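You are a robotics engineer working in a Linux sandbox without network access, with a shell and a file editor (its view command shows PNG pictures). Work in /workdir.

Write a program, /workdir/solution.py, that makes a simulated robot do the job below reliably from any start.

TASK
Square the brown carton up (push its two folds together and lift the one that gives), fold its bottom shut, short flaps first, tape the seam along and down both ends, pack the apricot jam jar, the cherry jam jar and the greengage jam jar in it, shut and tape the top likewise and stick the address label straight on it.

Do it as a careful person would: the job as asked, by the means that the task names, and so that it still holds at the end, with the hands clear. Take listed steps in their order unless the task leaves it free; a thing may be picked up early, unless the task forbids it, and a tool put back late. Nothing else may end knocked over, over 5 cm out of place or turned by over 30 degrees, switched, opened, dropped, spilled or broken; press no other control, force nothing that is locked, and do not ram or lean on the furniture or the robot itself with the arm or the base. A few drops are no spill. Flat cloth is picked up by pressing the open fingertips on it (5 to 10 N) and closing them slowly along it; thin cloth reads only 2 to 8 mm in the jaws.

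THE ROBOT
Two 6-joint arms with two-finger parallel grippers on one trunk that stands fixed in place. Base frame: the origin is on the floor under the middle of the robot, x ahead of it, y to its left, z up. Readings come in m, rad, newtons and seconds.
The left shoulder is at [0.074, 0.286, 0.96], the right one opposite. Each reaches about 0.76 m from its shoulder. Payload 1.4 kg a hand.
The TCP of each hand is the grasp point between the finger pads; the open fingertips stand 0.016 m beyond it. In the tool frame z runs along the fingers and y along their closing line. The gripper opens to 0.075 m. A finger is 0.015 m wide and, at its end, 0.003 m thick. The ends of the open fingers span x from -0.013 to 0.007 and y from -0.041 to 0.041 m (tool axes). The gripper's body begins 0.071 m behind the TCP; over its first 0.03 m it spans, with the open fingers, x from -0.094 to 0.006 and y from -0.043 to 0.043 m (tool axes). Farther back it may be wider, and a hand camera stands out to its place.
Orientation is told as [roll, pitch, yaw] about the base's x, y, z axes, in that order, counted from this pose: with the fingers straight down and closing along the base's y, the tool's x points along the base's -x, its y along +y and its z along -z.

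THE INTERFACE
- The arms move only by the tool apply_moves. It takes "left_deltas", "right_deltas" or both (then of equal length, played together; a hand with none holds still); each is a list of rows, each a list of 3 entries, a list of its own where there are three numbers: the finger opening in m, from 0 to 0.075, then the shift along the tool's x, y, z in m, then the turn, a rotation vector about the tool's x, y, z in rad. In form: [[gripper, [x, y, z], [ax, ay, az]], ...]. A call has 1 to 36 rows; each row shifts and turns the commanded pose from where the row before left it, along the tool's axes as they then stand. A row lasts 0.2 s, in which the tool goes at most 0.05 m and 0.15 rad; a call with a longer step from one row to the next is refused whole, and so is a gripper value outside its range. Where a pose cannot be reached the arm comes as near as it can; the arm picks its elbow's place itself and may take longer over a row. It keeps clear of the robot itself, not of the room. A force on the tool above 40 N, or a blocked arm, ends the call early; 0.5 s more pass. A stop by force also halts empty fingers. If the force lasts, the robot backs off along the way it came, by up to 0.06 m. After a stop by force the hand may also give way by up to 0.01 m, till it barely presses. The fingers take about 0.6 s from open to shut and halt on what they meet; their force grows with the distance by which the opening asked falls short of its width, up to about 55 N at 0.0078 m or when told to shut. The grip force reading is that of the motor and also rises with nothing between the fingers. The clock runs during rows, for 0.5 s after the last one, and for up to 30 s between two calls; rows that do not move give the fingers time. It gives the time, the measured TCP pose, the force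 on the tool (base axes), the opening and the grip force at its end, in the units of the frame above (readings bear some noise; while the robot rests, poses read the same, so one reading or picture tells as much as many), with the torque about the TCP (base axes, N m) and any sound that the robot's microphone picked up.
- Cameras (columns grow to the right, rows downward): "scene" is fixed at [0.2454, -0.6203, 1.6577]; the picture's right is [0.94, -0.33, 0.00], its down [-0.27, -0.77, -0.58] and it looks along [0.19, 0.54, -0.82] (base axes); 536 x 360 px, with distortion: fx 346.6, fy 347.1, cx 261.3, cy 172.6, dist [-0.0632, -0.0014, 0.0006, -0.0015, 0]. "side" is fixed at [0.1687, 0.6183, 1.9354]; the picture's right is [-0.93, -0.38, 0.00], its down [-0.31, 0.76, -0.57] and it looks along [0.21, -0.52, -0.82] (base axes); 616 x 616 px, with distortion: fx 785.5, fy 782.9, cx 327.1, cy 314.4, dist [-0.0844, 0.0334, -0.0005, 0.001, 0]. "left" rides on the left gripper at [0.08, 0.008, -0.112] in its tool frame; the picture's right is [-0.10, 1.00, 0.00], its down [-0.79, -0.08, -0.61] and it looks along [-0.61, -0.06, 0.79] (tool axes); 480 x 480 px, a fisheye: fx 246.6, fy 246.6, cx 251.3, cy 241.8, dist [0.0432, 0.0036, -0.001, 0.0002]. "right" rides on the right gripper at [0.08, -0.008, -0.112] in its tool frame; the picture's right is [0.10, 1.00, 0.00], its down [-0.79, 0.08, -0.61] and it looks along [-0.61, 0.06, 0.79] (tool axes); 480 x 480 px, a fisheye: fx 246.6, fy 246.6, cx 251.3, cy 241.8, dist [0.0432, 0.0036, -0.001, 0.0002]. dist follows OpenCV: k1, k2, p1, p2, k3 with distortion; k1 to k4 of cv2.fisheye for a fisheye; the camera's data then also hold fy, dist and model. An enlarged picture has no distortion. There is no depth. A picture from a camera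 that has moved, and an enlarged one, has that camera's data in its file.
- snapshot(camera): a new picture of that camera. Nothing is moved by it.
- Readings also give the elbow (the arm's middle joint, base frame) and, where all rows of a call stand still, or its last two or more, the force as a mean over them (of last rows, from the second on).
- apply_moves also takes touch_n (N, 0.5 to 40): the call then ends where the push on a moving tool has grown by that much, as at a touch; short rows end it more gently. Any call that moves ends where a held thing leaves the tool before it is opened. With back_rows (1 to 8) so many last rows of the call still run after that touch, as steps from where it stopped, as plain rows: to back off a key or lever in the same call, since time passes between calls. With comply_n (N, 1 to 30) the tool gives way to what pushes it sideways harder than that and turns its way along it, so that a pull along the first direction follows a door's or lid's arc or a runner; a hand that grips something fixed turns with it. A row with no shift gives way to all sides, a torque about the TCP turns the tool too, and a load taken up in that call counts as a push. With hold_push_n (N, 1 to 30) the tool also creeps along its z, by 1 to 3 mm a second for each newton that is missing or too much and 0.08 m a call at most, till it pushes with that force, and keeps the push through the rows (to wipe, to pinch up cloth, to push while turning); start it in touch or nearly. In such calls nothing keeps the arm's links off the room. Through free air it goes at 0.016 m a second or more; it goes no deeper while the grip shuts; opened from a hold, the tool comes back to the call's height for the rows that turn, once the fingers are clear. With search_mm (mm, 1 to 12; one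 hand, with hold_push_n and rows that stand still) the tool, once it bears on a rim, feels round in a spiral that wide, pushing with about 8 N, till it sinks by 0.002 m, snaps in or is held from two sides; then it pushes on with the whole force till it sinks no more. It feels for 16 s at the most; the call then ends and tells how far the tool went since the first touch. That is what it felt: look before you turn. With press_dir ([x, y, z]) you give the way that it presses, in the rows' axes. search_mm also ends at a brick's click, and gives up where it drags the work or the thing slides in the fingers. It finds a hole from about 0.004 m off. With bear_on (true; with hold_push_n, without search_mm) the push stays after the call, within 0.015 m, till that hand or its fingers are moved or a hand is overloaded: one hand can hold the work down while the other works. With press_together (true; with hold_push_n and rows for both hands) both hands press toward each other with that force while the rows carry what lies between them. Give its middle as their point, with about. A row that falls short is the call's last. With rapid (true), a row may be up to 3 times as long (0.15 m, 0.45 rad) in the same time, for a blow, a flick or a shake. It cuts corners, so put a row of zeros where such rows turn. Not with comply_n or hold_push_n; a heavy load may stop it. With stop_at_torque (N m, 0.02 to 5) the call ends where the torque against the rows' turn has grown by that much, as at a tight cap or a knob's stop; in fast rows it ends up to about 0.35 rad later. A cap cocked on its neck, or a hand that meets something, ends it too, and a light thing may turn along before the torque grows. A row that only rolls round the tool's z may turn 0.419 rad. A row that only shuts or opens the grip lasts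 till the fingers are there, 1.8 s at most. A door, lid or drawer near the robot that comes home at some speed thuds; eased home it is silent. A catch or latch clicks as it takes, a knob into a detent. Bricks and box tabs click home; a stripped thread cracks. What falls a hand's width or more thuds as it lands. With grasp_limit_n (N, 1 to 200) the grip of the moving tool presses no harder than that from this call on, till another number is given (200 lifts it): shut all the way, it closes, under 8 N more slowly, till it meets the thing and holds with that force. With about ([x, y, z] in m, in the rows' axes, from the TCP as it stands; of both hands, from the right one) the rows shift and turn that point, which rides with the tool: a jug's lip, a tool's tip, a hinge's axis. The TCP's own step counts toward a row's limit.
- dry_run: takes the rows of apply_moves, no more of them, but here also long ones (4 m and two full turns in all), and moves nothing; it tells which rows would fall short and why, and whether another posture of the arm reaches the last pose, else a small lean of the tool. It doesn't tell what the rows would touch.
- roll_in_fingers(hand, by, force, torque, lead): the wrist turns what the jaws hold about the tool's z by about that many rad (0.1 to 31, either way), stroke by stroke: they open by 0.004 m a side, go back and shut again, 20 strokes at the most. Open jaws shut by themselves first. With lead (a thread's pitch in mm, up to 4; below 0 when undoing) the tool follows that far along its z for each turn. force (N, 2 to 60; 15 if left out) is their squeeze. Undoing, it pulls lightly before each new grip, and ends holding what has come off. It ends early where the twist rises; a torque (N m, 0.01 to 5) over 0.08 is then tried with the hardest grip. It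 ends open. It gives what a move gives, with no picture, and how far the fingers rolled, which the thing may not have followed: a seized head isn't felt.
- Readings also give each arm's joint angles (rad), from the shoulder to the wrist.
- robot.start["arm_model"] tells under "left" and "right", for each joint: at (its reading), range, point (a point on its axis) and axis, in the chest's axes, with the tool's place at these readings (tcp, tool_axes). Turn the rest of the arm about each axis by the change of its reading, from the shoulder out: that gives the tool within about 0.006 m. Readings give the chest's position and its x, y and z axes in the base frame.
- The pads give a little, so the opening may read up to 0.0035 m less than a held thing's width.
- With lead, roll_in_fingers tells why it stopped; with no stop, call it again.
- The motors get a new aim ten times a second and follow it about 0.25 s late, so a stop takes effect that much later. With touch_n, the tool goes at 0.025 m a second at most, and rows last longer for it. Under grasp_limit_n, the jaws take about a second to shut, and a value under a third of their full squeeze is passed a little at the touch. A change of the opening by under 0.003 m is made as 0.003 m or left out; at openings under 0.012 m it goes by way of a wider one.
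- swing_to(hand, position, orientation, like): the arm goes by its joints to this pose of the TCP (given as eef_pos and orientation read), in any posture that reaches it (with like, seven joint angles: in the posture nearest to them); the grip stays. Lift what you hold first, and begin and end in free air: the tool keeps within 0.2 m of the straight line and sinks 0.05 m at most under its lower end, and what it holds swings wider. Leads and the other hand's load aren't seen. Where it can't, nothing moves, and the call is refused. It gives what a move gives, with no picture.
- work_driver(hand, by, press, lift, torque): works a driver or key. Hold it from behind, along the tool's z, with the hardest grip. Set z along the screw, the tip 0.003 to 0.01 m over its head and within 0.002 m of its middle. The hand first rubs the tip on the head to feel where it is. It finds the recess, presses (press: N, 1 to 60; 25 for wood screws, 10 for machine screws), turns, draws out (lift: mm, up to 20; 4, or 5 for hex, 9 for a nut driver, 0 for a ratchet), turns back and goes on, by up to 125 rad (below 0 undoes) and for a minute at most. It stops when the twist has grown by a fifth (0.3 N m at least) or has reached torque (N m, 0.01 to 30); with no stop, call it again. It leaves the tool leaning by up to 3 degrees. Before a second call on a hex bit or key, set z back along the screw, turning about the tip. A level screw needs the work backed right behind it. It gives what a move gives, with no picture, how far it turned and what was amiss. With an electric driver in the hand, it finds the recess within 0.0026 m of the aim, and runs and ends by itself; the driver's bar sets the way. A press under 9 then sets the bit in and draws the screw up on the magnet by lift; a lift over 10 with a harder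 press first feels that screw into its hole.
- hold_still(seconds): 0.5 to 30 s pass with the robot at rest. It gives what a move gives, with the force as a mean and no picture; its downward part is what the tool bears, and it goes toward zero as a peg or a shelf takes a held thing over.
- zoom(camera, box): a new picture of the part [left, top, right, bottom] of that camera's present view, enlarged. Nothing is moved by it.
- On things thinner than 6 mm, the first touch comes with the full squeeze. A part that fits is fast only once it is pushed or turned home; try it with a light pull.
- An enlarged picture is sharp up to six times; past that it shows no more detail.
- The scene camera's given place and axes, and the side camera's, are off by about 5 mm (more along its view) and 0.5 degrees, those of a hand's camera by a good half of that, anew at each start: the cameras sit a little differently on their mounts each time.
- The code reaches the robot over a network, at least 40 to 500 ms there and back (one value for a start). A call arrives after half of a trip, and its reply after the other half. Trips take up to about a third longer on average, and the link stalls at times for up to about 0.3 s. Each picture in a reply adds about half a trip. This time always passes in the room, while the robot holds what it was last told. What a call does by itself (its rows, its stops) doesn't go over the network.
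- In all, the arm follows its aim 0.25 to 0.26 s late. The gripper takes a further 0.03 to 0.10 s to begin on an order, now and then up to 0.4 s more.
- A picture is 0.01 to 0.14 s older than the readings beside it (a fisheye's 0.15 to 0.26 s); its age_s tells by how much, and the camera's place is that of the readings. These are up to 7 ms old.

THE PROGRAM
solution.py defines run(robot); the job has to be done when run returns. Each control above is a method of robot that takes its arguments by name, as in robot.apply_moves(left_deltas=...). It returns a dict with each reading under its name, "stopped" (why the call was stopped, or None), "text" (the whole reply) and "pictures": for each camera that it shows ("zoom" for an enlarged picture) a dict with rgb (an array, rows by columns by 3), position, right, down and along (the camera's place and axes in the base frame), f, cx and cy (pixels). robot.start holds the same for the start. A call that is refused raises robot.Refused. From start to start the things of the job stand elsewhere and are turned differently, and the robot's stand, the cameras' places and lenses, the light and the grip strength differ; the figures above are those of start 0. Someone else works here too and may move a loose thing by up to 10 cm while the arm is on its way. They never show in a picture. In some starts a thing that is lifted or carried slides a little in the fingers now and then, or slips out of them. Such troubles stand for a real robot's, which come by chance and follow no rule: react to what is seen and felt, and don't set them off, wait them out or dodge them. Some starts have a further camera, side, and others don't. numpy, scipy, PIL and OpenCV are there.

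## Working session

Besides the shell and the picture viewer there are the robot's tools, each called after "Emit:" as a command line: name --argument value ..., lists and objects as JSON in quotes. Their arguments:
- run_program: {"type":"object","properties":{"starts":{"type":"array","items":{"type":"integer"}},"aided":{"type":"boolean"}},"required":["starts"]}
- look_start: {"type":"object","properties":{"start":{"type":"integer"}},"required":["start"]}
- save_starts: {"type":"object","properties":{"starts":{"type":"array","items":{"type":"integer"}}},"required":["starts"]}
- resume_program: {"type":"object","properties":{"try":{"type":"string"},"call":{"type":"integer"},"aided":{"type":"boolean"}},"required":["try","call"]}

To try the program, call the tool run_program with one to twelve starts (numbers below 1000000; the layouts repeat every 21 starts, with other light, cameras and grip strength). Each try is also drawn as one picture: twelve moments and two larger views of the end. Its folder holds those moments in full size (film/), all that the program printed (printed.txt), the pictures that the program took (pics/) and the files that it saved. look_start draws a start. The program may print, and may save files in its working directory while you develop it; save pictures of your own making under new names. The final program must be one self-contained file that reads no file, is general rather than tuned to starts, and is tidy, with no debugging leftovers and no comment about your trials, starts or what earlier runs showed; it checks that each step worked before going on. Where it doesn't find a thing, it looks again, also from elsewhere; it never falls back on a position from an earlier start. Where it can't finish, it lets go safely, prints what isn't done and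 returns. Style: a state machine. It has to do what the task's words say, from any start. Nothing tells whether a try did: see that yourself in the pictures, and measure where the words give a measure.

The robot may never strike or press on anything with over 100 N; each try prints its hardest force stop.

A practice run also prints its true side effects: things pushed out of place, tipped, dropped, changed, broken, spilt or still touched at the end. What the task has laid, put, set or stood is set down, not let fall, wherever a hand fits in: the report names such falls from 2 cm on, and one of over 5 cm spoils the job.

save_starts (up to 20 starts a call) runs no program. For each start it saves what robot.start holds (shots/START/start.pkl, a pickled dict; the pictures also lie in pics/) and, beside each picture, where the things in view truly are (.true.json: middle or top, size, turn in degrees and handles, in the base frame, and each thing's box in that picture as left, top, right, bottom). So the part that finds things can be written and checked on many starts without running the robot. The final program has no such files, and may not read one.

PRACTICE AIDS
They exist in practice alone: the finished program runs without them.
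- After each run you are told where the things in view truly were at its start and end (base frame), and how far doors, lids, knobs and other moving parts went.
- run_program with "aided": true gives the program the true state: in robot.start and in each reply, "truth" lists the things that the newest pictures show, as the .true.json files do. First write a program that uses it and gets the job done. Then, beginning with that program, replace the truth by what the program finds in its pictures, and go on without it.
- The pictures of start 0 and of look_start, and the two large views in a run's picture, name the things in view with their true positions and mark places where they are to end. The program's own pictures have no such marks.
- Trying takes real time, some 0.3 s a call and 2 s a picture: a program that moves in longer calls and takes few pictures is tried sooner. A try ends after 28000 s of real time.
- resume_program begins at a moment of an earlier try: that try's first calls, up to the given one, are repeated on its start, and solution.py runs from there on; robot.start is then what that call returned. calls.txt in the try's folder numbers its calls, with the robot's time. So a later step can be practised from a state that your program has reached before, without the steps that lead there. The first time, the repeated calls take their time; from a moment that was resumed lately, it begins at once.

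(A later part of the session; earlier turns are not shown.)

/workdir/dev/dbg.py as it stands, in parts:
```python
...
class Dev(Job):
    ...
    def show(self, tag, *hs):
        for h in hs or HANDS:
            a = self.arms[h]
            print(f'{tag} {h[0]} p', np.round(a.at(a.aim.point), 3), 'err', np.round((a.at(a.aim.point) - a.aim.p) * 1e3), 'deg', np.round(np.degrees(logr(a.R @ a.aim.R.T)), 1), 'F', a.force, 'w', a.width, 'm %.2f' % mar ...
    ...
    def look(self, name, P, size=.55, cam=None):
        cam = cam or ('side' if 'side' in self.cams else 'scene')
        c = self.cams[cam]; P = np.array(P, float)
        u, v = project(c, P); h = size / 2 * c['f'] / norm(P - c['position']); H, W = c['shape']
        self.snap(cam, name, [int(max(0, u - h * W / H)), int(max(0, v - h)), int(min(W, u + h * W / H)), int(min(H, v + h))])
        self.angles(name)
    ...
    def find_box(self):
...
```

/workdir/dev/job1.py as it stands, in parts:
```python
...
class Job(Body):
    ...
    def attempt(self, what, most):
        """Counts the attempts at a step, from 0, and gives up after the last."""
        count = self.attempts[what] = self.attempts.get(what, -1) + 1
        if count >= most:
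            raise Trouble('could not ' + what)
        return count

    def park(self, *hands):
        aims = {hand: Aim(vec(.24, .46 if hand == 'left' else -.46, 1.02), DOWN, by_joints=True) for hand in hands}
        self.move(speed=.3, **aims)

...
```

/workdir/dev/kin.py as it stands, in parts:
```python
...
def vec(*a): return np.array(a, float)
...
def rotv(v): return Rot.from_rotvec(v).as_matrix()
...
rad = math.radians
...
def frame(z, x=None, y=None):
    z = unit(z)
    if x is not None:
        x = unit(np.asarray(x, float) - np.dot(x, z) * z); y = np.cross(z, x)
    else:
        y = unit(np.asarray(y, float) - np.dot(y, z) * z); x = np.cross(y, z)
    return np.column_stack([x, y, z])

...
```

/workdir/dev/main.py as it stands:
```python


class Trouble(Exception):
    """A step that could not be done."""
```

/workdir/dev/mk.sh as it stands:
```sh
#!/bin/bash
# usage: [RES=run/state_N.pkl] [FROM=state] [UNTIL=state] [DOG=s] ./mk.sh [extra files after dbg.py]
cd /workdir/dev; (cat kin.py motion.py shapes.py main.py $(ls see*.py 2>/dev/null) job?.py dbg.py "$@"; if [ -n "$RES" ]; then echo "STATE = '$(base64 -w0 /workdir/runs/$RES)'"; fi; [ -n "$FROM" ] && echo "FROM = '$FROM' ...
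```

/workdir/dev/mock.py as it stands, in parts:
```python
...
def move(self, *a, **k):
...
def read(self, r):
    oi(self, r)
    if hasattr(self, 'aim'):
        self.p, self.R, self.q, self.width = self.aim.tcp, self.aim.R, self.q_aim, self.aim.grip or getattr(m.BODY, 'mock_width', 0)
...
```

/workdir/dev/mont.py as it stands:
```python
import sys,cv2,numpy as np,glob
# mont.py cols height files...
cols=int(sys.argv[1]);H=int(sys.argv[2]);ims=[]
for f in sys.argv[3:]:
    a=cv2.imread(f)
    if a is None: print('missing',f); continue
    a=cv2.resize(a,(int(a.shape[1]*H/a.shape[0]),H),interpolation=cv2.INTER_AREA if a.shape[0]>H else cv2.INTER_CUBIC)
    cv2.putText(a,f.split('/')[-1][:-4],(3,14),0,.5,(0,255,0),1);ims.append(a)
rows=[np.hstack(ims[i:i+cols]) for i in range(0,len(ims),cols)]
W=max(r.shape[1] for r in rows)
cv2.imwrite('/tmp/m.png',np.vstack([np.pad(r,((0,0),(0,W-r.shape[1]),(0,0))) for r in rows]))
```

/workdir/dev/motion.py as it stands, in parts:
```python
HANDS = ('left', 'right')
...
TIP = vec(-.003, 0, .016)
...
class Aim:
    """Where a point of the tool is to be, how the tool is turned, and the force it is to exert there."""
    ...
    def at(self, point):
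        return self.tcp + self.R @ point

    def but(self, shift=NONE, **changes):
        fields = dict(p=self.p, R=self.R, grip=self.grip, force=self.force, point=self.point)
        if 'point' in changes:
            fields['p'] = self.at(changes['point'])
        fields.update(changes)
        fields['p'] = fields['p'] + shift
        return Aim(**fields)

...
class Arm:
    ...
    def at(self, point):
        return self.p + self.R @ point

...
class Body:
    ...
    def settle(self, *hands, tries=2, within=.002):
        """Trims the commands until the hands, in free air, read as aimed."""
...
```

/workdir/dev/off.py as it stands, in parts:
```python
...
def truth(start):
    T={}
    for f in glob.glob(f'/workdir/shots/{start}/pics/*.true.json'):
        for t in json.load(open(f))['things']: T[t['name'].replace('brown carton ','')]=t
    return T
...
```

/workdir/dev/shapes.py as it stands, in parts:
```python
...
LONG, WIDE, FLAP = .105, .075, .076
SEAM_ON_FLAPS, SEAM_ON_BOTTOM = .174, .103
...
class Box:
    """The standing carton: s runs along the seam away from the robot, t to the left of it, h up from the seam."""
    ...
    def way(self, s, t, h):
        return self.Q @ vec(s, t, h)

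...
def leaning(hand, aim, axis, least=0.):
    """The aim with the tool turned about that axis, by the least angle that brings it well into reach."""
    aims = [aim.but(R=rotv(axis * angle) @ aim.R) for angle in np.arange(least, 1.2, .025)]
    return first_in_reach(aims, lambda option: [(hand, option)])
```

```bash
cd /workdir/dev; cat dbg.py see0.py mock.py off.py dog.py col.py
```

```text
import pickle, json, base64
from PIL import Image
np.set_printoptions(precision=4, suppress=True, linewidth=170)
STATE = None; MOCK = False; BODY = None; FROM = None; UNTIL = None; PICS = True
class Dev(Job):
    n = 0; T = {}; state = 'survey'; mock_width = .003
    def call(self, name, **args):
        r = Job.call(self, name, **args); self.n += 1; self.last = r
        if r.get('clock') is not None: self.clock = r['clock']
        if r.get('truth'): self.T = {t['name'].replace('brown carton ', ''): t for t in r['truth']}; self.TT = {**self.TT, **self.T}
        odd = [l for l in r['text'].split('\n') if not l.startswith(('stop', 'clock', 'left_', 'right_', 'chest', 'left joints', 'right joints', 'picture', 'zoom'))]
        if name == 'apply_moves' and (odd or r['stopped']): print(f'[{self.n}]', r['stopped'], [o[:200] for o in odd])
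        return r
    def mark(self, tag=''):
        d = {k: v for k, v in self.__dict__.items() if k not in ('robot', 'last')}
        pickle.dump(d, open(f'state_{self.n}.pkl', 'wb')); print(f'== mark {tag} call {self.n} t={self.clock}')
    def show(self, tag, *hs):
        for h in hs or HANDS:
            a = self.arms[h]
            print(f'{tag} {h[0]} p', np.round(a.at(a.aim.point), 3), 'err', np.round((a.at(a.aim.point) - a.aim.p) * 1e3), 'deg', np.round(np.degrees(logr(a.R @ a.aim.R.T)), 1), 'F', a.force, 'w', a.width, 'm %.2f' % margin(h, a.aim.tcp, a.aim.R))
    def snap(self, cam, name, box=None):
        r = self.call('zoom', camera=cam, box=box) if box else self.call('snapshot', camera=cam)
        p = r['pictures']['zoom' if box else cam]; name = f'p{self.n:03d}_{name}'
        Image.fromarray(p['rgb']).save(name + '.png'); pickle.dump((p, r.get('truth'), {h: (a.p, a.R, a.width) for h, a in self.arms.items()}), open(name + '.pkl', 'wb'))
        return p
    def look(self, name, P, size=.55, cam=None):
        cam = cam or ('side' if 'side' in self.cams else 'scene')
        c = self.cams[cam]; P = np.array(P, float)
        u, v = project(c, P); h = size / 2 * c['f'] / norm(P - c['position']); H, W = c['shape']
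        self.snap(cam, name, [int(max(0, u - h * W / H)), int(max(0, v - h)), int(min(W, u + h * W / H)), int(min(H, v + h))])
        self.angles(name)
    def angles(self, tag=''):
        c = self.T.get('brown carton', {}); i = self.T.get('inside', {})
        print('  ', tag, ' '.join(f"{''.join(w[0] for w in k.split())}={t['now']:.0f}" for k, t in sorted(self.T.items()) if 'now' in t), i.get('top'), i.get('yaw'), 'tilt', c.get('tilt'))
    def depth(self):
        if MOCK: return
        t = self.T.get('back bottom flap'); u = self.T.get('back wall'); v = self.T.get('back top flap')
        if not t or not (u or v): return
        c = vec(*t['centre']); d = unit(c - vec(*(u or v)['centre'])); e = vec(*t['axis']); e = e * np.sign(e @ self.right.R[:, 0])
        p = self.right.at(self.right.aim.point) - c
        print('   in flap: s %.3f depth %.3f off %.3f' % (.255 + p @ e, .0375 - p @ d, p @ np.cross(d, e)), 'tool', np.round(self.right.R[:, 2] @ np.column_stack([e, d, np.cross(d, e)]), 2))
    def world(self):
        T = self.T0; out = []
        for k in ('label feeder', 'jam board', 'apricot jam jar', 'cherry jam jar', 'greengage jam jar'):
            if k in T and k not in getattr(self, 'gone', ()): out.append((k, vec(*T[k]['centre']), rz(rad(T[k]['yaw'])), vec(*T[k]['size']) / 2))
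        out.append(('~table', vec(.9, 0, .7), np.eye(3), vec(.62, 1, .04)))
        if self.state not in ('survey', 'pry', 'square', 'stand', 'turn_over'):
            b = self.spot; H = getattr(self, 'box', b).seam
            out.append(('~carton', b.centre + Z * H / 2, b.Q, vec(.105, .075, H / 2)))
            if self.state in ('fold_short', 'pack'):
                for t in (-1, 1): out.append((f'~long{t}', b.centre + Z * (H + .037) + b.w * t * .073, b.Q, vec(.102, .002, .038)))
            if self.state == 'pack':
                out.pop(-3)
                for t in (-1, 1): out.append((f'short{t}', b.centre + Z * (H + .07) / 2 + b.e * t * .103, b.Q, vec(.002, .075, (H + .07) / 2)))
                for t in (-1, 1): out.append((f'long{t}', b.centre + Z * (H + .075) / 2 + b.w * t * .073, b.Q, vec(.105, .002, (H + .075) / 2)))
        return out
    def find_scene(self):
        T = self.T0; jars = [vec(*t['centre']) for k, t in T.items() if k.endswith('jar')]
        feeder = vec(*T['address label']['centre']) + X * .026; board = vec(*T['jam board']['centre'])
        edge = min(feeder[0] - .075, board[0] - .11)
        self.spot = Box((max(.45, edge + .1), np.clip((feeder[1] + board[1]) / 2 + .03, -.02, .06)), WORK_YAW, SEAM_ON_FLAPS); print('spot', self.spot.centre)
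    def picture(self, camera):
        if MOCK: return unblocked(self.robot.start['pictures'][camera], [])
        p = Job.picture(self, camera)
        Image.fromarray(p['rgb']).save(f'q{self.n:03d}_{self.state}_{camera}.jpg', quality=90)
        pickle.dump((p, self.last.get('truth'), {h: (a.p, a.R, a.width) for h, a in self.arms.items()}, self.TT), open(f'q{self.n:03d}_{self.state}_{camera}.pkl', 'wb'))
        return p
    def find_flat(self):
        i = self.TT['inside']; yaw = rad(i['yaw'] + 90); Q = rz(yaw)
        return Flat(vec(*i['top']) + Q @ vec(.042, .105, 0), yaw)
    def find_box(self):
        seam = self.seam
        if MOCK: return Box(self.spot.centre, self.spot.yaw, seam)
        self.look('box', self.spot.at(0, 0, -.05))
        self.snap('scene', 'boxs'); T = {**self.T}; self.snap('side' if 'side' in self.cams else 'scene', 'boxs'); T.update(self.T)
        f = T.get('brown carton'); th = rad(T.get('left wall', T.get('right wall', {})).get('now', 90))
        yaw0 = rad((f or T.get('back wall') or T['inside'])['yaw']); yaw = (yaw0 - WORK_YAW + math.pi / 2) % math.pi + WORK_YAW - math.pi / 2
        if 'inside' in T: c = vec(*T['inside']['top']) + rz(yaw0) @ X * .075 * math.cos(th)
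        elif 'left wall' in T and 'right wall' in T: c = (vec(*T['left wall']['centre']) + T['right wall']['centre']) / 2
        else: c = (vec(*f['centre']) + T['back wall']['centre']) / 2
        print('box', c, deg(yaw), deg(th))
        return Box(c, yaw, seam, math.cos(th))
def run(robot):
    global BODY
    b = BODY = Dev(robot); b.last = robot.start; b.clock = 0
    if STATE:
        import io
        class U(pickle.Unpickler):
            def find_class(s, m, n): return globals()[n] if n in globals() and not m.startswith('numpy') else super().find_class(m, n)
        b.__dict__.update(U(io.BytesIO(base64.b64decode(STATE))).load())
    else:
        b.cams = {k: {**{a: v for a, v in p.items() if a != 'rgb'}, 'shape': p['rgb'].shape[:2]} for k, p in robot.start['pictures'].items()}
        b.T = b.T0 = b.TT = {t['name'].replace('brown carton ', ''): t for t in robot.start.get('truth', [])}
    b.state = FROM or b.state
    for _ in range(60):
        if b.state in (None, UNTIL) or not hasattr(b, b.state): break
        try:
            b.state = getattr(b, b.state)()
        except Trouble as e:
            print('TROUBLE', e); break
        b.mark(b.state)


def unblocked(picture, hands):
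    """Marks the picture's pixels that neither the lens's rim nor these hands cover; a hand is a pose and an opening."""
    clear = np.ones(picture['rgb'].shape[:2], np.uint8)
    if picture.get('model') == 'fisheye':
        rows, columns = np.indices(clear.shape)
        clear[np.hypot(columns - picture['cx'], rows - picture['cy']) > picture['f'] * 1.1] = 0
    for p, R, opening in hands:
        g = opening / 2
        parts = [[(x, y, z) for x in (-.094, .008) for y in (-.05, .05) for z in (-.068, -.1)],
                 [(x, y, z) for x in (-.08, -.008) for y in (-.035, .035) for z in (-.1, -.2)]]
        for side in -1, 1:
            slices = [[(x, side * y, z) for x in (low, .007) for y in (g - .001, g + thick)]
                      for z, low, thick in ((.017, -.013, .004), (-.045, -.047, .022), (-.07, -.094, .042))]
            parts += [slices[0] + slices[1], slices[1] + slices[2]]
        for part in parts:
            corners = p + np.array(part) @ R.T
            share = np.linspace(0, 1, 5)[:, None, None, None]
            points = (corners[:, None] * share + corners * (1 - share)).reshape(-1, 3)
            points = points[(points - picture['position']) @ picture['along'] > .005]
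            if len(points) > 2:
                outline = cv2.convexHull(np.clip(project(picture, points), -9999, 9999).astype(np.int32))
                cv2.fillConvexPoly(clear, outline, 0)
    return {**picture, 'clear': cv2.erode(clear, np.ones((9, 9), np.uint8))}


class View:
    """A picture laid out on a plane: columns run along `right`, rows along `down`, `step` metres apart."""
    def __init__(self, picture, centre, size, step, right=-Y, down=-X):
        self.centre, self.step, self.right, self.down = centre, step, right, down
        self.shape = round(size[1] / step), round(size[0] / step)
        rows, columns = np.indices(self.shape)
        pixels = project(picture, self.place(columns, rows)).astype(np.float32)
        self.rgb = cv2.remap(picture['rgb'], pixels, None, cv2.INTER_LINEAR, borderMode=cv2.BORDER_REPLICATE).astype(np.float32)
        self.seen = cv2.remap(picture['clear'], pixels, None, cv2.INTER_NEAREST) > 0

    def place(self, column, row):
        across, along = np.asarray(column) - (self.shape[1] - 1) / 2, np.asarray(row) - (self.shape[0] - 1) / 2
        return self.centre + self.step * (across[..., None] * self.right + along[..., None] * self.down)


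def best_fit(layers, yaws, reach):
    """Slides and turns a pattern over level views of one size. A layer is a view, its evidence and the weights
    as a function of the thing's own x and y. Gives the best score, place and yaw."""
    view = layers[0][0]
    offsets = np.arange(-round(reach / view.step), round(reach / view.step) + 1) * view.step
    grid = offsets[None, :, None] * view.right + offsets[:, None, None] * view.down
    best = None
    for yaw in yaws:
        x, y = grid @ rz(yaw)[:, 0], grid @ rz(yaw)[:, 1]
        score = sum(cv2.filter2D(((evidence - .5) * layer.seen).astype(np.float32), -1, weights(x, y).astype(np.float32),
                                 borderType=cv2.BORDER_CONSTANT) for layer, evidence, weights in layers)
        row, column = np.unravel_index(score.argmax(), score.shape)
        if best is None or score[row, column] > best[0]:
            best = float(score[row, column]), view.place(column, row), yaw
    return best


def contrast(distance, band):
    """Weights that take the mean inside an outline less the mean in a band round it, given the distance from it."""
    inside, around = np.clip(.5 - distance / .002, 0, 1), np.clip(.5 - np.abs(distance - band / 2) / .002 + band / .004, 0, 1)
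    return inside / inside.sum() - around / around.sum()


def rectangle(x, y, half_x, half_y):
    return np.maximum(np.abs(x) - half_x, np.abs(y) - half_y)


def redness(rgb):
    r, g, b = np.moveaxis(rgb, -1, 0)
    return np.clip(((r - g) - 1.5 * np.abs(g - b)) / (r + 30) * 8, 0, 1)


def locate_gun(picture, centre, size, step):
    """The tape gun on its side, by its red hub and handle: score, the place to grip, the way toward its head."""
    hub, handle = (View(picture, vec(centre[0], centre[1], TABLE + z), size, step) for z in (.054, .029))
    return best_fit([(hub, redness(hub.rgb), lambda x, y: contrast(np.hypot(x - .0905, y - .0257) - .037, .012) / 2),
                     (handle, redness(handle.rgb), lambda x, y: contrast(rectangle(x + .038, y, .062, .016), .016) / 2)],
                    np.radians(np.arange(-116, -63, 2)), .145)
"""Runs /workdir/solution.py on an ideal arm with a frozen world: catches python errors, unreachable poses, near collisions."""
import sys, os, pickle, json, glob, numpy as np, types, io, contextlib
starts = [int(a) for a in sys.argv[1:]] or [0]
os.makedirs('/tmp/mock', exist_ok=True); os.chdir('/tmp/mock')
m = types.ModuleType('solution'); sys.modules['solution'] = m
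exec(compile(open('/workdir/solution.py').read(), 'solution.py', 'exec'), m.__dict__)
exec(open('/workdir/dev/col.py').read(), m.__dict__)
worst = {}; near = {}; seen = {}; COL = int(os.environ.get('COL', 1)); LIM = float(os.environ.get('LIM', .008))
m.MOCK = True
oc = m.Arm.command
def cmd(self, aim):
    mg = m.margin(self.hand, aim.tcp, aim.R)
    if mg < worst.get(self.hand, (9,))[0]: worst[self.hand] = (mg, np.round(m.ik(self.hand, aim.tcp, aim.R)[0], 2), np.round(aim.tcp, 3))
    r = oc(self, aim)
    b = m.BODY
    if COL and b is not None:
        S = {h: m.hand_spheres(h, a.aim.tcp, a.aim.R, a.aim.grip, a.load is not None and a.load[0] > 3) for h, a in b.arms.items()}
        (n1, P1, r1), (n2, P2, r2) = S['left'], S['right']
        D = np.linalg.norm(P1[:, None] - P2[None], axis=2) - r1[:, None] - r2[None]; i, j = np.unravel_index(D.argmin(), D.shape)
        note(('arms',), D[i, j] - .007, f'L{n1[i]}-R{n2[j]}(+7)')
        self.lead = r
        if all(hasattr(a, 'lead') for a in b.arms.values()): note(('GUARD',), m.arm_gap(b.left.lead, b.right.lead), '')
        note((self.hand, 'TRUNK'), m.trunk_gap(*r) + .003, '')
        if np.linalg.norm(r[0] - aim.tcp) > .088: note((self.hand, 'LEAD'), .088 - np.linalg.norm(r[0] - aim.tcp), '')
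        n, P, rr = S[self.hand]
        keep = np.array([k != 'finger' for k in n])
        for name, c, Q, half in b.world():
            d = m.box_dist(P, c, Q, half) - rr
            if name.startswith('~'): d = np.where(keep, d, 1)
            note((self.hand, name), d.min(), n[d.argmin()])
    return r
def note(k, d, what):
    if d < near.get(k, (9,))[0]: near[k] = (d, what)
m.Arm.command = cmd
om = m.Body.move
def move(self, *a, **k):
    worst.clear(); near.clear(); r = om(self, *a, **k); f = sys._getframe(1)
    while f.f_code.co_name in ('go', 'move'): f = f.f_back
    for h, w in worst.items():
        key = (f.f_lineno, h)
        if w[0] < .05 and w[0] < seen.get(key, 9) - .03: seen[key] = w[0]; print(f'!!! MARGIN {f.f_code.co_name}:{key[0]} {h} {w[0]:.2f}', w[1], w[2])
    for h, w in near.items():
        key = (f.f_lineno, h)
        if w[0] < LIM and w[0] < seen.get(key, 9) - .004: seen[key] = w[0]; print(f'!!! NEAR {f.f_code.co_name}:{key[0]} {h} {w[1]} {w[0]*1e3:.0f}mm')
    return r
m.Body.move = move
oi = m.Arm.read
def read(self, r):
    oi(self, r)
    if hasattr(self, 'aim'):
        self.p, self.R, self.q, self.width = self.aim.tcp, self.aim.R, self.q_aim, self.aim.grip or getattr(m.BODY, 'mock_width', 0)
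m.Arm.read = read
m.Dev.show = m.Dev.angles = m.Dev.look = m.Dev.snap = m.Dev.mark = lambda *a, **k: None
class R:
    class Refused(Exception): pass
    def rep(s, **k): return {**S, 'text': 'clock every row is in reach', 'clock': round(R.t, 1), **k}
    def apply_moves(s, **k):
        for h in m.HANDS:
            for g, d, w in k.get(h + '_deltas', []): assert np.linalg.norm(d) <= .05 and np.linalg.norm(w) <= .15 and 0 <= g <= .075
        R.t += .7 + .2 * max(len(k.get(h + '_deltas', [])) for h in m.HANDS); return s.rep()
    def hold_still(s, seconds): R.t += seconds; return s.rep()
    def zoom(s, camera, box): return s.rep(pictures={'zoom': S['pictures'][camera]})
    def __getattr__(s, n): return lambda **k: s.rep()
for start in starts:
    S = pickle.load(open(f'/workdir/shots/{start}/start.pkl', 'rb')); T = {}
    for f in glob.glob(f'/workdir/shots/{start}/pics/*.true.json'):
        for t in json.load(open(f))['things']: T[t['name']] = t
    S['truth'] = list(T.values()); R.start = S; R.t = 0; seen.clear(); m.BODY = None
    print('--- start', start); m.run(R()); print('sim time %.0f' % R.t)
import pickle,json,glob,sys
for _f in ['kin.py','motion.py','shapes.py','main.py']+sorted(glob.glob('/workdir/dev/see*.py')): exec(open(_f if _f[0]=='/' else '/workdir/dev/'+_f).read())
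np.set_printoptions(precision=3, suppress=True, linewidth=170)
def truth(start):
    T={}
    for f in glob.glob(f'/workdir/shots/{start}/pics/*.true.json'):
        for t in json.load(open(f))['things']: T[t['name'].replace('brown carton ','')]=t
    return T
def shot(i): return pickle.load(open(f'/workdir/shots/{i}/start.pkl','rb'))
def sheet(ims, cols, names=None, out='/tmp/m.png'):
    ims=[np.clip(np.dstack([i]*3) if i.ndim==2 else i,0,255).astype(np.uint8) for i in ims]
    H=max(i.shape[0] for i in ims); W=max(i.shape[1] for i in ims); rows=-(-len(ims)//cols)
    M=np.zeros((rows*(H+2),cols*(W+2),3),np.uint8)
    for k,i in enumerate(ims):
        y,x=k//cols*(H+2),k%cols*(W+2); M[y:y+i.shape[0],x:x+i.shape[1]]=i
        cv2.putText(M,str(names[k] if names else k),(x+2,y+12),0,.4,(0,255,0),1)
    cv2.imwrite(out,M[...,::-1])


_run = run
def run(robot):
    import os, signal, threading, traceback
    def bark(*a):
        print('WATCHDOG', flush=True); traceback.print_stack(); raise SystemExit(1)
    try:
        signal.signal(signal.SIGALRM, bark); signal.alarm(DOGTIME)
    except Exception as e:
        print('no alarm', e)
    t = threading.Timer(DOGTIME + 30, lambda: os._exit(3)); t.daemon = True; t.start()
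    t0 = time.time()
    import sys, types
    if __name__ not in sys.modules or not hasattr(sys.modules[__name__], "Arm"):
        m = sys.modules.get(Arm.__module__) or sys.modules.setdefault(Arm.__module__, types.ModuleType(Arm.__module__))
        m.__dict__.update({k: v for k, v in globals().items() if isinstance(v, type) and v.__module__ == Arm.__module__})
    try:
        _run(robot)
    finally:
        t.cancel(); print('wall %.0f s' % (time.time() - t0))
"""Offline clearance model: hands as spheres, things as boxes."""
def hand_spheres(hand, p, R, g, gun=False):
    out = []
    for z in np.linspace(.014, -.066, 9):
        k = (.016 - z) / .082; th = .003 + .021 * k
        lo = np.interp(-z, [-.016, .045, .065], [-.012, -.045, -.09])
        for x in np.linspace(lo + th/2 if lo + th < .005 else -.004, .005 - min(th/2, .009), 4):
            for s in (-1, 1): out.append(('finger', vec(x, s * (g/2 + th/2), z), th/2 + .0005))
    for x in np.linspace(-.08, -.008, 4):
        for y in (-.029, 0, .029): out.append(('body', vec(x, y, -.086), .016))
    for z in (-.115, -.14, -.167): out.append(('motor', vec(-.044, 0, z), .032))
    for x in (0, .02, .04, .06): out.append(('stick', vec(x, 0, -.115), .006))
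    out.append(('camera', vec(.08, 0, -.112), .014))
    if gun:
        for u in np.linspace(-.09, .02, 6): out.append(('handle', vec(u, 0, -.004), .016))
        for a in np.arange(8) * .785: out.append(('roll', vec(.0905 + .034*math.cos(a), -.0257 + .034*math.sin(a), -.004), .026))
        out.append(('blade', vec(.18, .012, -.004), .008))
    out = [(n, p + R @ c, r) for n, c, r in out]
    sh, el, j4, w = fk(hand, ik(hand, p, R)[0])[2]
    for n, a, b, r in ('wrist', j4, w, .036), ('fore', el, j4, .033), ('upper', sh, el, .038):
        for t in np.linspace(0, 1, 3 if n == 'wrist' else 8): out.append((n, a + (b - a) * t, r))
    return [o[0] for o in out], np.array([o[1] for o in out]), np.array([o[2] for o in out])
def box_dist(P, c, Q, half):
    q = np.abs((P - c) @ Q) - half
```

```bash
cd /workdir/dev
cat > job3.py <<'E'

    def turn_over(self):
        """Takes the carton between both hands' fingertips, off its middle, so that it swings bottom down as it is lifted."""
        self.attempt('turn the carton over', 3)
        box = self.box = self.find_box()
        goal = self.spot

        def squeeze(at, s, z, turn, force, gap=0.):
            aims = {}
            for hand, side, tilt in ('left', 1, .85), ('right', -1, 1.):
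                R = rotv(-at.w * turn) @ frame(rotv(-at.e * side * tilt) @ -Z, x=-at.w)
                aims[hand] = Aim(at.centre + at.way(s, side * (WIDE + gap), z), R, 0, -at.w * side * force, TIP + X * .008 * side)
            return aims

        def play(*steps, **how):
            return self.move(**{hand: [aims[hand] for aims in steps] for hand in HANDS}, **how)

        over = squeeze(box, .04, .17, .4, 0, .04)
        self.move(**{hand: aim.but(by_joints=True) for hand, aim in over.items()}, speed=.25)
        play(squeeze(box, .04, .06, .2, 0, .015))
        self.settle(*HANDS)
        self.show('ready')
        play(squeeze(box, .04, .058, .2, 1), squeeze(box, .04, .058, .2, 7), speed=.05)
        self.show('squeezed'); self.look('squeezed', box.at(0, 0, -.08), .55)
        for z, turn in (.1, .35), (.15, .55), (.18, .7), (.21, .9):
            play(squeeze(goal if z > .17 else box, .045, z, turn, 7), speed=.06)
            self.show(f'z {z}'); self.look('lift', box.at(0, 0, -.06), .55); print(self.T.get('brown carton'))
        for angle in 15, 28, 40, 52:
            a = rad(angle)
            play(squeeze(goal, LONG - .186 * math.sin(a), .186 * math.cos(a), .9 + a / 4, 7), speed=.06)
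            self.show(f'a {angle}'); self.look('arc', box.at(0, 0, -.06), .55)
        play(squeeze(goal, -.04, .115, 1.1, 0), squeeze(goal, -.04, .12, 1.1, 0, .025), squeeze(goal, -.04, .2, .8, 0, .05), speed=.08)
        self.park(*HANDS)
        self.look('over', box.at(0, 0, -.06), .55)
        self.end, self.seam = 'top', SEAM_ON_BOTTOM
        return 'pack'
E
RES=075_start11/state_119.pkl DOG=400 ./mk.sh; timeout 300 python3 mock.py 11; python3 - <<'E'
exec(open('/workdir/dev/off.py').read())
T=truth(11)
for k,t in T.items(): print(k, {a:b for a,b in t.items() if a not in('name','box')})
E
```

```text
ok
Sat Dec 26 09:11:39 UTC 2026
--- start 11
!!! MARGIN turn_over:791 left -0.08 [0.12 1.38 0.24 1.62 0.66 0.93] [0.525 0.09  0.912]
!!! MARGIN play:788 left -0.22 [0.17 1.58 0.24 1.53 0.72 1.03] [0.536 0.065 0.807]
!!! NEAR play:788 ('right', 'apricot jam jar') camera -4mm
{'name': 'brown carton', 'centre': [0.415, 0.065, 0.742], 'size': [0.21, 0.096, 0.004], 'yaw': -86.0, 'tilt': 0, 'foot_top_z': [0.74, 0.743], 'box': [94, 201, 107, 222]}
{'name': 'brown carton', 'centre': [0.415, 0.065, 0.742], 'size': [0.21, 0.096, 0.004], 'yaw': -86.0, 'tilt': 0, 'foot_top_z': [0.74, 0.743], 'box': [94, 201, 107, 222]}
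{'name': 'brown carton', 'centre': [0.415, 0.065, 0.742], 'size': [0.21, 0.096, 0.004], 'yaw': -86.0, 'tilt': 0, 'foot_top_z': [0.74, 0.743], 'box': [94, 201, 107, 222]}
{'name': 'brown carton', 'centre': [0.415, 0.065, 0.742], 'size': [0.21, 0.096, 0.004], 'yaw': -86.0, 'tilt': 0, 'foot_top_z': [0.74, 0.743], 'box': [94, 201, 107, 222]}
!!! MARGIN play:788 right -0.02 [ 0.9   0.59  2.78 -1.55  1.94 -1.1 ] [ 0.367 -0.068  0.854]
wall 0 s
sim time 28
brown carton {'centre': [0.415, 0.065, 0.742], 'size': [0.21, 0.096, 0.004], 'yaw': -86.0, 'tilt': 0, 'foot_top_z': [0.74, 0.743]}
apricot jam jar {'centre': [0.379, -0.288, 0.782], 'size': [0.052, 0.052, 0.06], 'yaw': -112.0, 'tilt': 0, 'foot_top_z': [0.752, 0.812]}
inside {'top': [0.373, 0.062, 0.818], 'size': [0.198, 0.138], 'yaw': -86.0}
cherry jam jar {'centre': [0.338, -0.39, 0.782], 'size': [0.052, 0.052, 0.06], 'yaw': -112.0, 'tilt': 0, 'foot_top_z': [0.752, 0.812]}
greengage jam jar {'centre': [0.438, -0.371, 0.782], 'size': [0.052, 0.052, 0.06], 'yaw': -112.0, 'tilt': 0, 'foot_top_z': [0.752, 0.812]}
address label {'centre': [0.373, 0.281, 0.815], 'size': [0.076, 0.114, 0.0], 'yaw': -97.0, 'tilt': 0, 'foot_top_z': [0.814, 0.816]}
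right bottom flap {'centre': [0.346, -0.12, 0.744], 'handles': [[0.315, -0.099, 0.744]], 'moves': 'turns', 'axis': [-0.08, 1.0, -0.03], 'pivot': [0.384, -0.118, 0.744], 'now': -0.0, 'shut_open': [90.0, 0.0]}
back bottom flap {'centre': [0.34, -0.091, 0.751], 'handles': [[0.313, -0.127, 0.751]], 'moves': 'turns', 'axis': [0.08, -1.0, 0.0], 'pivot': [0.378, -0.088, 0.751], 'now': 0.0, 'shut_open': [90.0, 0.0]}
right wall {'centre': [0.429, -0.114, 0.744], 'moves': 'turns', 'axis': [-1.0, -0.08, 0.0], 'pivot': [0.423, -0.039, 0.743], 'now': 2.0, 'shut_open': [90.0, 0.0]}
label feeder {'centre': [0.399, 0.278, 0.777], 'size': [0.12, 0.118, 0.075], 'yaw': -97.0, 'tilt': 0, 'foot_top_z': [0.74, 0.815]}
back wall {'centre': [0.426, -0.084, 0.751], 'moves': 'turns', 'axis': [-1.0, -0.08, 0.0], 'pivot': [0.434, -0.189, 0.749], 'now': 178.0, 'shut_open': [90.0, 0.0]}
jam board {'centre': [0.396, -0.354, 0.746], 'size': [0.2, 0.17, 0.012], 'yaw': -112.0, 'tilt': 0, 'foot_top_z': [0.74, 0.752]}
right top flap {'centre': [0.511, -0.108, 0.744], 'handles': [[0.54, -0.105, 0.744]], 'moves': 'turns', 'axis': [0.08, -1.0, 0.03], 'pivot': [0.473, -0.111, 0.744], 'now': -0.0, 'shut_open': [90.0, 0.0]}
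back top flap {'centre': [0.512, -0.077, 0.751], 'handles': [[0.542, -0.075, 0.751]], 'moves': 'turns', 'axis': [-0.08, 1.0, 0.0], 'pivot': [0.474, -0.08, 0.751], 'now': 0.0, 'shut_open': [90.0, 0.0]}
front bottom flap {'centre': [0.328, 0.059, 0.742], 'handles': [[0.296, 0.09, 0.742]], 'moves': 'turns', 'axis': [-0.08, 1.0, 0.0], 'pivot': [0.367, 0.062, 0.742], 'now': 0.0, 'shut_open': [90.0, 0.0]}
left bottom flap {'centre': [0.33, 0.089, 0.748], 'handles': [[0.302, 0.063, 0.749]], 'moves': 'turns', 'axis': [0.08, -1.0, 0.03], 'pivot': [0.368, 0.092, 0.748], 'now': 0.0, 'shut_open': [90.0, 0.0]}
```

```bash
cd /workdir/dev; python3 - <<'E'
s=open('job3.py').read()
s=s.replace("""            for hand, side, tilt in ('left', 1, .85), ('right', -1, 1.):
                R = rotv(-at.w * turn) @ frame(rotv(-at.e * side * tilt) @ -Z, x=-at.w)
                aims[hand] = Aim(at.centre + at.way(s, side * (WIDE + gap), z), R, 0, -at.w * side * force, TIP + X * .008 * side)
""","""            for hand, side, tilt, lean in ('left', 1, .8, .3 + turn), ('right', -1, np.interp(z, [.06, .1], [.9, 1.05]), turn):
                R = frame(rotv(-at.e * side * tilt) @ -Z, x=-at.w)
                aim = Aim(at.centre + at.way(s, side * (WIDE + gap), z), R, 0, -at.w * side * force, TIP + X * .008 * side)
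                aims[hand] = leaning(hand, aim, -at.w, lean)
""")
s=s.replace(".17, .4, 0, .04)",".17, .2, 0, .03)").replace(".06, .2, 0, .015",".062, 0, 0, .015").replace(".058, .2,",".06, 0,")
s=s.replace("(.1, .35), (.15, .55), (.18, .7), (.21, .9)","(.1, .15), (.15, .35), (.18, .5), (.21, .7)").replace(".9 + a / 4",".7").replace(", 1.1, 0",", .7, 0").replace(".2, .8, 0, .05",".2, .5, 0, .04")
s=s.replace("; print(self.T.get('brown carton'))","")
s=s.replace("goal = self.spot","goal = Box((.45, .02), self.spot.yaw, 0)")
open('job3.py','w').write(s)
E
RES=075_start11/state_119.pkl DOG=400 ./mk.sh; timeout 300 python3 mock.py 11
```

```text
ok
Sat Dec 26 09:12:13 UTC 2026
--- start 11
!!! NEAR play:789 ('right', 'apricot jam jar') camera 0mm
wall 1 s
sim time 28
```

Emit:
resume_program --try "075_start11" --call 119 --aided true

```text
start 11: the program ran to its end; ended at 282 s after 28 calls; force stops 0; side effects: parcel back bottom is still touched; parcel front bottom is still touched; picture: runs/076_start11/film.png
truly, at the start (base frame, m): brown carton middle [0.415, 0.065, 0.742], turned -86.0 degrees; apricot jam jar middle [0.379, -0.288, 0.782], turned -112.0 degrees; brown carton inside top [0.373, 0.062, 0.818], turned -86.0 degrees; cherry jam jar middle [0.338, -0.39, 0.782], turned -112.0 degrees; greengage jam jar middle [0.438, -0.371, 0.782], turned -112.0 degrees; address label middle [0.373, 0.281, 0.815], turned -97.0 degrees; brown carton right bottom flap middle [0.346, -0.12, 0.744], turned to -0.0 degrees (shut 90.0, open 0.0); brown carton back bottom flap middle [0.34, -0.091, 0.751], turned to 0.0 degrees (shut 90.0, open 0.0); brown carton right wall middle [0.429, -0.114, 0.744], turned to 2.0 degrees (shut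 90.0, open 0.0); label feeder middle [0.399, 0.278, 0.777], turned -97.0 degrees; brown carton back wall middle [0.426, -0.084, 0.751], turned to 178.0 degrees (shut 90.0, open 0.0); jam board middle [0.396, -0.354, 0.746], turned -112.0 degrees; brown carton right top flap middle [0.511, -0.108, 0.744], turned to -0.0 degrees (shut 90.0, open 0.0); brown carton back top flap middle [0.512, -0.077, 0.751], turned to 0.0 degrees (shut 90.0, open 0.0); brown carton front bottom flap middle [0.328, 0.059, 0.742], turned to 0.0 degrees (shut 90.0, open 0.0); brown carton left bottom flap middle [0.33, 0.089, 0.748], turned to 0.0 degrees (shut 90.0, open 0.0)
truly, at the end (base frame, m): brown carton middle [0.223, 0.049, 0.838], turned -180.0 degrees; apricot jam jar middle [0.379, -0.288, 0.782], turned -112.0 degrees; brown carton inside top [0.185, 0.125, 0.821], turned -180.0 degrees; cherry jam jar middle [0.338, -0.39, 0.782], turned -112.0 degrees; greengage jam jar middle [0.438, -0.371, 0.782], turned -112.0 degrees; address label middle [0.373, 0.281, 0.815], turned -97.0 degrees; brown carton back top flap middle [0.302, 0.202, 0.874], turned to 1.2 degrees (shut 90.0, open 0.0); brown carton back wall middle [0.223, 0.202, 0.838], turned to 90.0 degrees (shut 90.0, open 0.0); jam board middle [0.396, -0.354, 0.746], turned -112.0 degrees; brown carton right top flap middle [0.254, 0.125, 0.969], turned to 1.1 degrees (shut 90.0, open 0.0); label feeder middle [0.399, 0.278, 0.777], turned -97.0 degrees; brown carton right wall middle [0.178, 0.126, 0.935], turned to 90.0 degrees (shut 90.0, open 0.0); brown carton back bottom flap middle [0.18, 0.164, 0.818], turned to 90.0 degrees (shut 90.0, open 0.0); brown carton right bottom flap middle [0.154, 0.125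, 0.882], turned to 89.7 degrees (shut 90.0, open 0.0); brown carton left bottom flap middle [0.212, 0.126, 0.757], turned to 89.7 degrees (shut 90.0, open 0.0); brown carton left top flap middle [0.343, 0.126, 0.776], turned to 1.0 degrees (shut 90.0, open 0.0)
truly, parts that move: brown carton right bottom flap turns from 90 (shut) to 0 (open) degrees: -0 at the start, -0 to 90 on the way, 89.7 at the end; brown carton back bottom flap turns from 90 (shut) to 0 (open) degrees: 0 at the start, 0 to 90.2 on the way, 90 at the end; brown carton right wall turns from 90 (shut) to 0 (open) degrees: 2 at the start, 2 to 90.1 on the way, 90 at the end; brown carton back wall turns from 90 (shut) to 0 (open) degrees: 178 at the start, 89.9 to 178 on the way, 90 at the end; brown carton right top flap turns from 90 (shut) to 0 (open) degrees: -0 at the start, -0 to 1.1 on the way, 1.1 at the end; brown carton back top flap turns from 90 (shut) to 0 (open) degrees: 0 at the start, -2 to 8.4 on the way, 1.2 at the end; brown carton front bottom flap turns from 90 (shut) to 0 (open) degrees: 0 at the start, 0 to 90.3 on the way, 90 at the end; brown carton left bottom flap turns from 90 (shut) to 0 (open) degrees: 0 at the start, 0 to 90 on the way, 89.7 at the end
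.7  0.2 -0.8] w 0.0 m 0.22
z 0.1 r p [ 0.461 -0.041  0.869] err [14. 16. 29.] deg [ 2.8 -6.2  1.4] F [ 1.5  1.5 -1.2] w 0.0 m 0.68
   lift btf=1 bw=90 fbf=90 ftf=1 lbf=90 ltf=1 lw=90 rtf=1 [0.185, 0.125, 0.821] -180.0 tilt 90
z 0.15 l p [0.498 0.052 0.888] err [-21. -21.  -2.] deg [-2.3  4.5 -2.9] F [ 3.9  0.9 -0.7] w 0.0 m 0.41
z 0.15 r p [ 0.454 -0.033  0.923] err [ 7. 24. 33.] deg [ 4.3 -5.9  3.6] F [ 1.6  0.1 -0.6] w 0.0 m 0.65
   lift btf=1 bw=90 fbf=90 ftf=1 lbf=90 ltf=1 lw=90 rtf=1 rw=90 [0.185, 0.125, 0.821] -180.0 tilt 90
z 0.18 l p [0.504 0.041 0.916] err [-23. -21.  -4.] deg [-2.1  5.  -3.3] F [ 3.   0.8 -0.4] w 0.0 m 0.46
z 0.18 r p [ 0.456 -0.042  0.953] err [ 4. 25. 33.] deg [ 4.1 -5.3  4.2] F [ 1.8  1.2 -0.5] w 0.0 m 0.63
   lift btf=1 bw=90 fbf=90 ftf=1 lbf=90 ltf=1 lw=90 rtf=1 rw=90 [0.185, 0.125, 0.821] -180.0 tilt 90
z 0.21 l p [0.505 0.04  0.947] err [-22. -22.  -3.] deg [-2.1  4.1 -4.3] F [ 2.7  0.7 -0.1] w 0.0 m 0.44
z 0.21 r p [ 0.451 -0.042  0.979] err [-0. 25. 29.] deg [ 4.1 -4.1  4.7] F [1.8 0.7 0.4] w 0.0 m 0.61
   lift btf=1 bw=90 fbf=90 ftf=1 ltf=1 lw=90 rbf=90 rtf=1 rw=90 [0.185, 0.125, 0.821] -180.0 tilt 90
a 15 l p [0.514 0.034 0.925] err [-23. -22.   5.] deg [-2.4  3.6 -4.5] F [-3.1  0.7  1.2] w 0.0 m 0.44
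a 15 r p [ 0.461 -0.047  0.945] err [-1. 27. 25.] deg [ 3.5 -3.7  5.1] F [-0.5  1.3  1.7] w 0.0 m 0.58
   arc btf=1 bw=90 fbf=90 ftf=1 ltf=1 lw=90 rtf=1 rw=90 [0.185, 0.125, 0.821] -180.0 tilt 90
a 28 l p [0.48  0.057 0.9  ] err [-22. -20.  -4.] deg [-2.4  4.8 -3.9] F [ 2.4  0.6 -1.1] w 0.0 m 0.42
a 28 r p [ 0.428 -0.027  0.933] err [ 1. 27. 29.] deg [ 4.3 -4.1  4.5] F [0.  0.1 0.7] w 0.0 m 0.48
   arc btf=1 bw=90 fbf=90 ftf=1 lbf=90 ltf=1 lw=90 rtf=1 rw=90 [0.185, 0.125, 0.821] -180.0 tilt 90
a 40 l p [0.454 0.074 0.88 ] err [-21. -18.  -3.] deg [-2.2  5.1 -3.6] F [ 2.2 -0.2 -0.8] w 0.0 m 0.41
a 40 r p [ 0.401 -0.011  0.91 ] err [ 1. 26. 27.] deg [ 4.7 -3.5  4.4] F [0.1 0.  1.4] w 0.0 m 0.41
   arc btf=1 bw=90 fbf=90 ftf=1 lbf=90 ltf=1 lw=90 rtf=1 rw=90 [0.185, 0.125, 0.821] -180.0 tilt 90
a 52 l p [0.431 0.09  0.855] err [-21. -16.   1.] deg [-2.4  4.6 -3.2] F [-0.6  0.   0. ] w 0.0 m 0.39
a 52 r p [0.378 0.003 0.882] err [ 2. 27. 27.] deg [ 5.1 -3.5  4. ] F [ 1.  -1.4  2.3] w 0.0 m 0.36
   arc btf=1 bw=90 fbf=90 ftf=1 lbf=90 ltf=1 lw=90 rtf=1 rw=90 [0.185, 0.125, 0.821] -180.0 tilt 90
   over bbf=90 btf=1 bw=90 lbf=90 ltf=1 rbf=90 rtf=1 rw=90 [0.185, 0.125, 0.821] -180.0 tilt 90
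== mark pack call 147 t=281.5
wall 97 s
```

```bash
cd /workdir/runs/076_start11; head -24 printed.txt; ls; python3 /workdir/dev/mont.py 3 330 p120_box.png p12[5-9]_*.png
```

```text
   box lbf=90 lw=90 [0.444, 0.03, 0.906] -29.0 tilt 90
box [0.4439 0.0301 0.906 ] -29.000000000000004 90.1
ready l p [0.522 0.091 0.804] err [-1.  1.  2.] deg [0.2 0.6 0.2] F [-3.1 -0.8  0. ] w 0.0 m 0.09
ready r p [ 0.434 -0.067  0.801] err [-1.  1. -1.] deg [-0.1  0.   0.3] F [ 2.1 -0.6 -1.9] w 0.0 m 0.77
squeezed l p [0.505 0.069 0.799] err [-11.  -7.  -1.] deg [ 0.5  2.4 -0.9] F [ 1.4  1.8 -0.6] w 0.0 m 0.10
squeezed r p [ 0.446 -0.047  0.806] err [3. 8. 6.] deg [ 0.8 -1.1  0.7] F [-1.9 -1.7 -0.4] w 0.0 m 0.82
   squeezed bbf=90 btf=8 bw=90 fbf=90 ftf=5 ltf=1 lw=90 rbf=90 rtf=1 rw=90 [0.375, 0.077, 0.937] -27.0 tilt 93
z 0.1 l p [0.5   0.055 0.838] err [-20. -19.  -2.] deg [-2.2  5.  -2. ] F [ 3.7  0.2 -0.8] w 0.0 m 0.22
z 0.1 r p [ 0.461 -0.041  0.869] err [14. 16. 29.] deg [ 2.8 -6.2  1.4] F [ 1.5  1.5 -1.2] w 0.0 m 0.68
   lift btf=1 bw=90 fbf=90 ftf=1 lbf=90 ltf=1 lw=90 rtf=1 [0.185, 0.125, 0.821] -180.0 tilt 90
z 0.15 l p [0.498 0.052 0.888] err [-21. -21.  -2.] deg [-2.3  4.5 -2.9] F [ 3.9  0.9 -0.7] w 0.0 m 0.41
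z 0.15 r p [ 0.454 -0.033  0.923] err [ 7. 24. 33.] deg [ 4.3 -5.9  3.6] F [ 1.6  0.1 -0.6] w 0.0 m 0.65
   lift btf=1 bw=90 fbf=90 ftf=1 lbf=90 ltf=1 lw=90 rtf=1 rw=90 [0.185, 0.125, 0.821] -180.0 tilt 90
z 0.18 l p [0.504 0.041 0.916] err [-23. -21.  -4.] deg [-2.1  5.  -3.3] F [ 3.   0.8 -0.4] w 0.0 m 0.46
z 0.18 r p [ 0.456 -0.042  0.953] err [ 4. 25. 33.] deg [ 4.1 -5.3  4.2] F [ 1.8  1.2 -0.5] w 0.0 m 0.63
   lift btf=1 bw=90 fbf=90 ftf=1 lbf=90 ltf=1 lw=90 rtf=1 rw=90 [0.185, 0.125, 0.821] -180.0 tilt 90
z 0.21 l p [0.505 0.04  0.947] err [-22. -22.  -3.] deg [-2.1  4.1 -4.3] F [ 2.7  0.7 -0.1] w 0.0 m 0.44
z 0.21 r p [ 0.451 -0.042  0.979] err [-0. 25. 29.] deg [ 4.1 -4.1  4.7] F [1.8 0.7 0.4] w 0.0 m 0.61
   lift btf=1 bw=90 fbf=90 ftf=1 ltf=1 lw=90 rbf=90 rtf=1 rw=90 [0.185, 0.125, 0.821] -180.0 tilt 90
a 15 l p [0.514 0.034 0.925] err [-23. -22.   5.] deg [-2.4  3.6 -4.5] F [-3.1  0.7  1.2] w 0.0 m 0.44
a 15 r p [ 0.461 -0.047  0.945] err [-1. 27. 25.] deg [ 3.5 -3.7  5.1] F [-0.5  1.3  1.7] w 0.0 m 0.58
   arc btf=1 bw=90 fbf=90 ftf=1 ltf=1 lw=90 rtf=1 rw=90 [0.185, 0.125, 0.821] -180.0 tilt 90
a 28 l p [0.48  0.057 0.9  ] err [-22. -20.  -4.] deg [-2.4  4.8 -3.9] F [ 2.4  0.6 -1.1] w 0.0 m 0.42
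a 28 r p [ 0.428 -0.027  0.933] err [ 1. 27. 29.] deg [ 4.3 -4.1  4.5] F [0.  0.1 0.7] w 0.0 m 0.48
calls.txt
film
film.png
p120_box.pkl
p120_box.png
p121_boxs.pkl
p121_boxs.png
p122_boxs.pkl
p122_boxs.png
p128_squeezed.pkl
p128_squeezed.png
p130_lift.pkl
p130_lift.png
p132_lift.pkl
p132_lift.png
p134_lift.pkl
p134_lift.png
p136_lift.pkl
p136_lift.png
p138_arc.pkl
p138_arc.png
p140_arc.pkl
p140_arc.png
p142_arc.pkl
p142_arc.png
p144_arc.pkl
p144_arc.png
p147_over.pkl
p147_over.png
pics
printed.txt
solution.py
state_147.pkl
```

View /tmp/m.png

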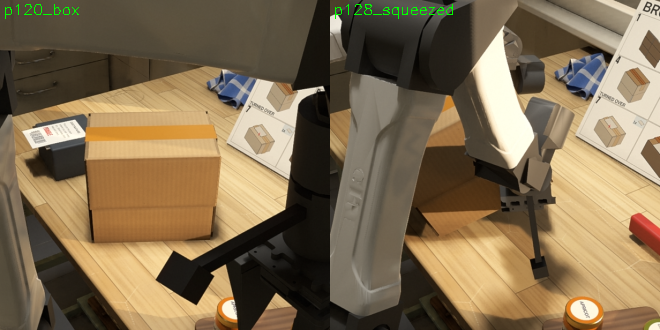

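```bash
cd /workdir/runs/076_start11; python3 - <<'E'
exec(open('/workdir/dev/off.py').read())
b=Box((.444,.03),rad(-29),0)
for f in ['p121_boxs','p122_boxs','p128_squeezed']:
    p,T,H=pickle.load(open(f+'.pkl','rb'))
    print(f)
    for t in T:
        if 'carton' in t['name']:
            c=t.get('centre',t.get('top')); print(' ',t['name'][13:], b.Q.T@(vec(*c)-b.centre), t.get('now'), b.Q.T@vec(*t['axis']) if 'axis' in t else '', t.get('size',''))
    for h,(p,R,w) in H.items(): print(h, b.Q.T@(p+R@TIP-b.centre), b.Q.T@R[:,2], b.Q.T@R[:,0])
E
sed -n 119,130p calls.txt | cut -c1-250; cp p128_squeezed.png /tmp/a.png; python3 /workdir/dev/mont.py 2 500 p128_squeezed.png p130_lift.png
```

```text
p121_boxs
   [-0.    -0.076  0.124] None  [0.21, 0.096, 0.004]
  inside [0.    0.    0.166] None  [0.198, 0.138]
  left wall [-0.107  0.001  0.124] 90.1 [0. 0. 1.] 
  left bottom flap [-0.069  0.001  0.168] 89.9 [0.007 0.998 0.   ] 
left [-0.384  0.28   0.262] [-0.001  0.01  -1.   ] [-0.865 -0.501 -0.004]
right [ 0.064 -0.527  0.265] [ 0.022 -0.004 -1.   ] [-0.878 -0.479 -0.017]
p122_boxs
   [-0.    -0.076  0.124] None  [0.21, 0.096, 0.004]
  inside [0.    0.    0.166] None  [0.198, 0.138]
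  left wall [-0.107  0.001  0.124] 90.1 [0. 0. 1.] 
  left bottom flap [-0.069  0.001  0.168] 89.9 [0.007 0.998 0.   ] 
left [-0.384  0.28   0.262] [-0.001  0.01  -1.   ] [-0.865 -0.501 -0.004]
right [ 0.064 -0.527  0.265] [ 0.022 -0.004 -1.   ] [-0.878 -0.479 -0.017]
p128_squeezed
   [-0.062 -0.071  0.164] None  [0.21, 0.096, 0.004]
  inside [-0.083  0.008  0.197] None  [0.198, 0.138]
  back top flap [-0.025  0.074  0.081] 8.4 [-0.885 -0.033 -0.46 ] 
  front top flap [-0.023 -0.071  0.087] 4.6 [0.885 0.033 0.46 ] 
  right top flap [0.068 0.007 0.136] 1.1 [-0.016  0.998 -0.05 ] 
  back wall [-0.065  0.083  0.156] 90.0 [-0.462  0.03   0.89 ] 
  right wall [0.031 0.01  0.209] 90.1 [-0.462  0.03   0.89 ] 
  left top flap [-0.12  -0.     0.038] 1.2 [ 0.016 -0.998  0.05 ] 
  back bottom flap [-0.087  0.046  0.201] 90.2 [0.885 0.033 0.46 ] 
  front bottom flap [-0.086 -0.031  0.205] 90.1 [-0.885 -0.033 -0.46 ] 
  right bottom flap [-0.024  0.01   0.231] 89.9 [ 0.016 -0.998  0.05 ] 
  left wall [-0.159  0.002  0.111] 90.1 [-0.462  0.03   0.89 ] 
left [0.036 0.069 0.054] [ 0.168 -0.728 -0.665] [-0.194 -0.685  0.702]
right [ 0.039 -0.071  0.06 ] [-0.004  0.797 -0.604] [ 0.016 -0.604 -0.797]
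119 244.3 s apply_moves
120 244.5 s zoom
121 245.0 s snapshot
122 245.4 s snapshot
123 250.6 s apply_moves
124 252.1 s apply_moves
125 253.2 s apply_moves
126 254.2 s apply_moves
127 256.1 s apply_moves
128 256.3 s zoom
129 258.8 s apply_moves
130 259.0 s zoom
```

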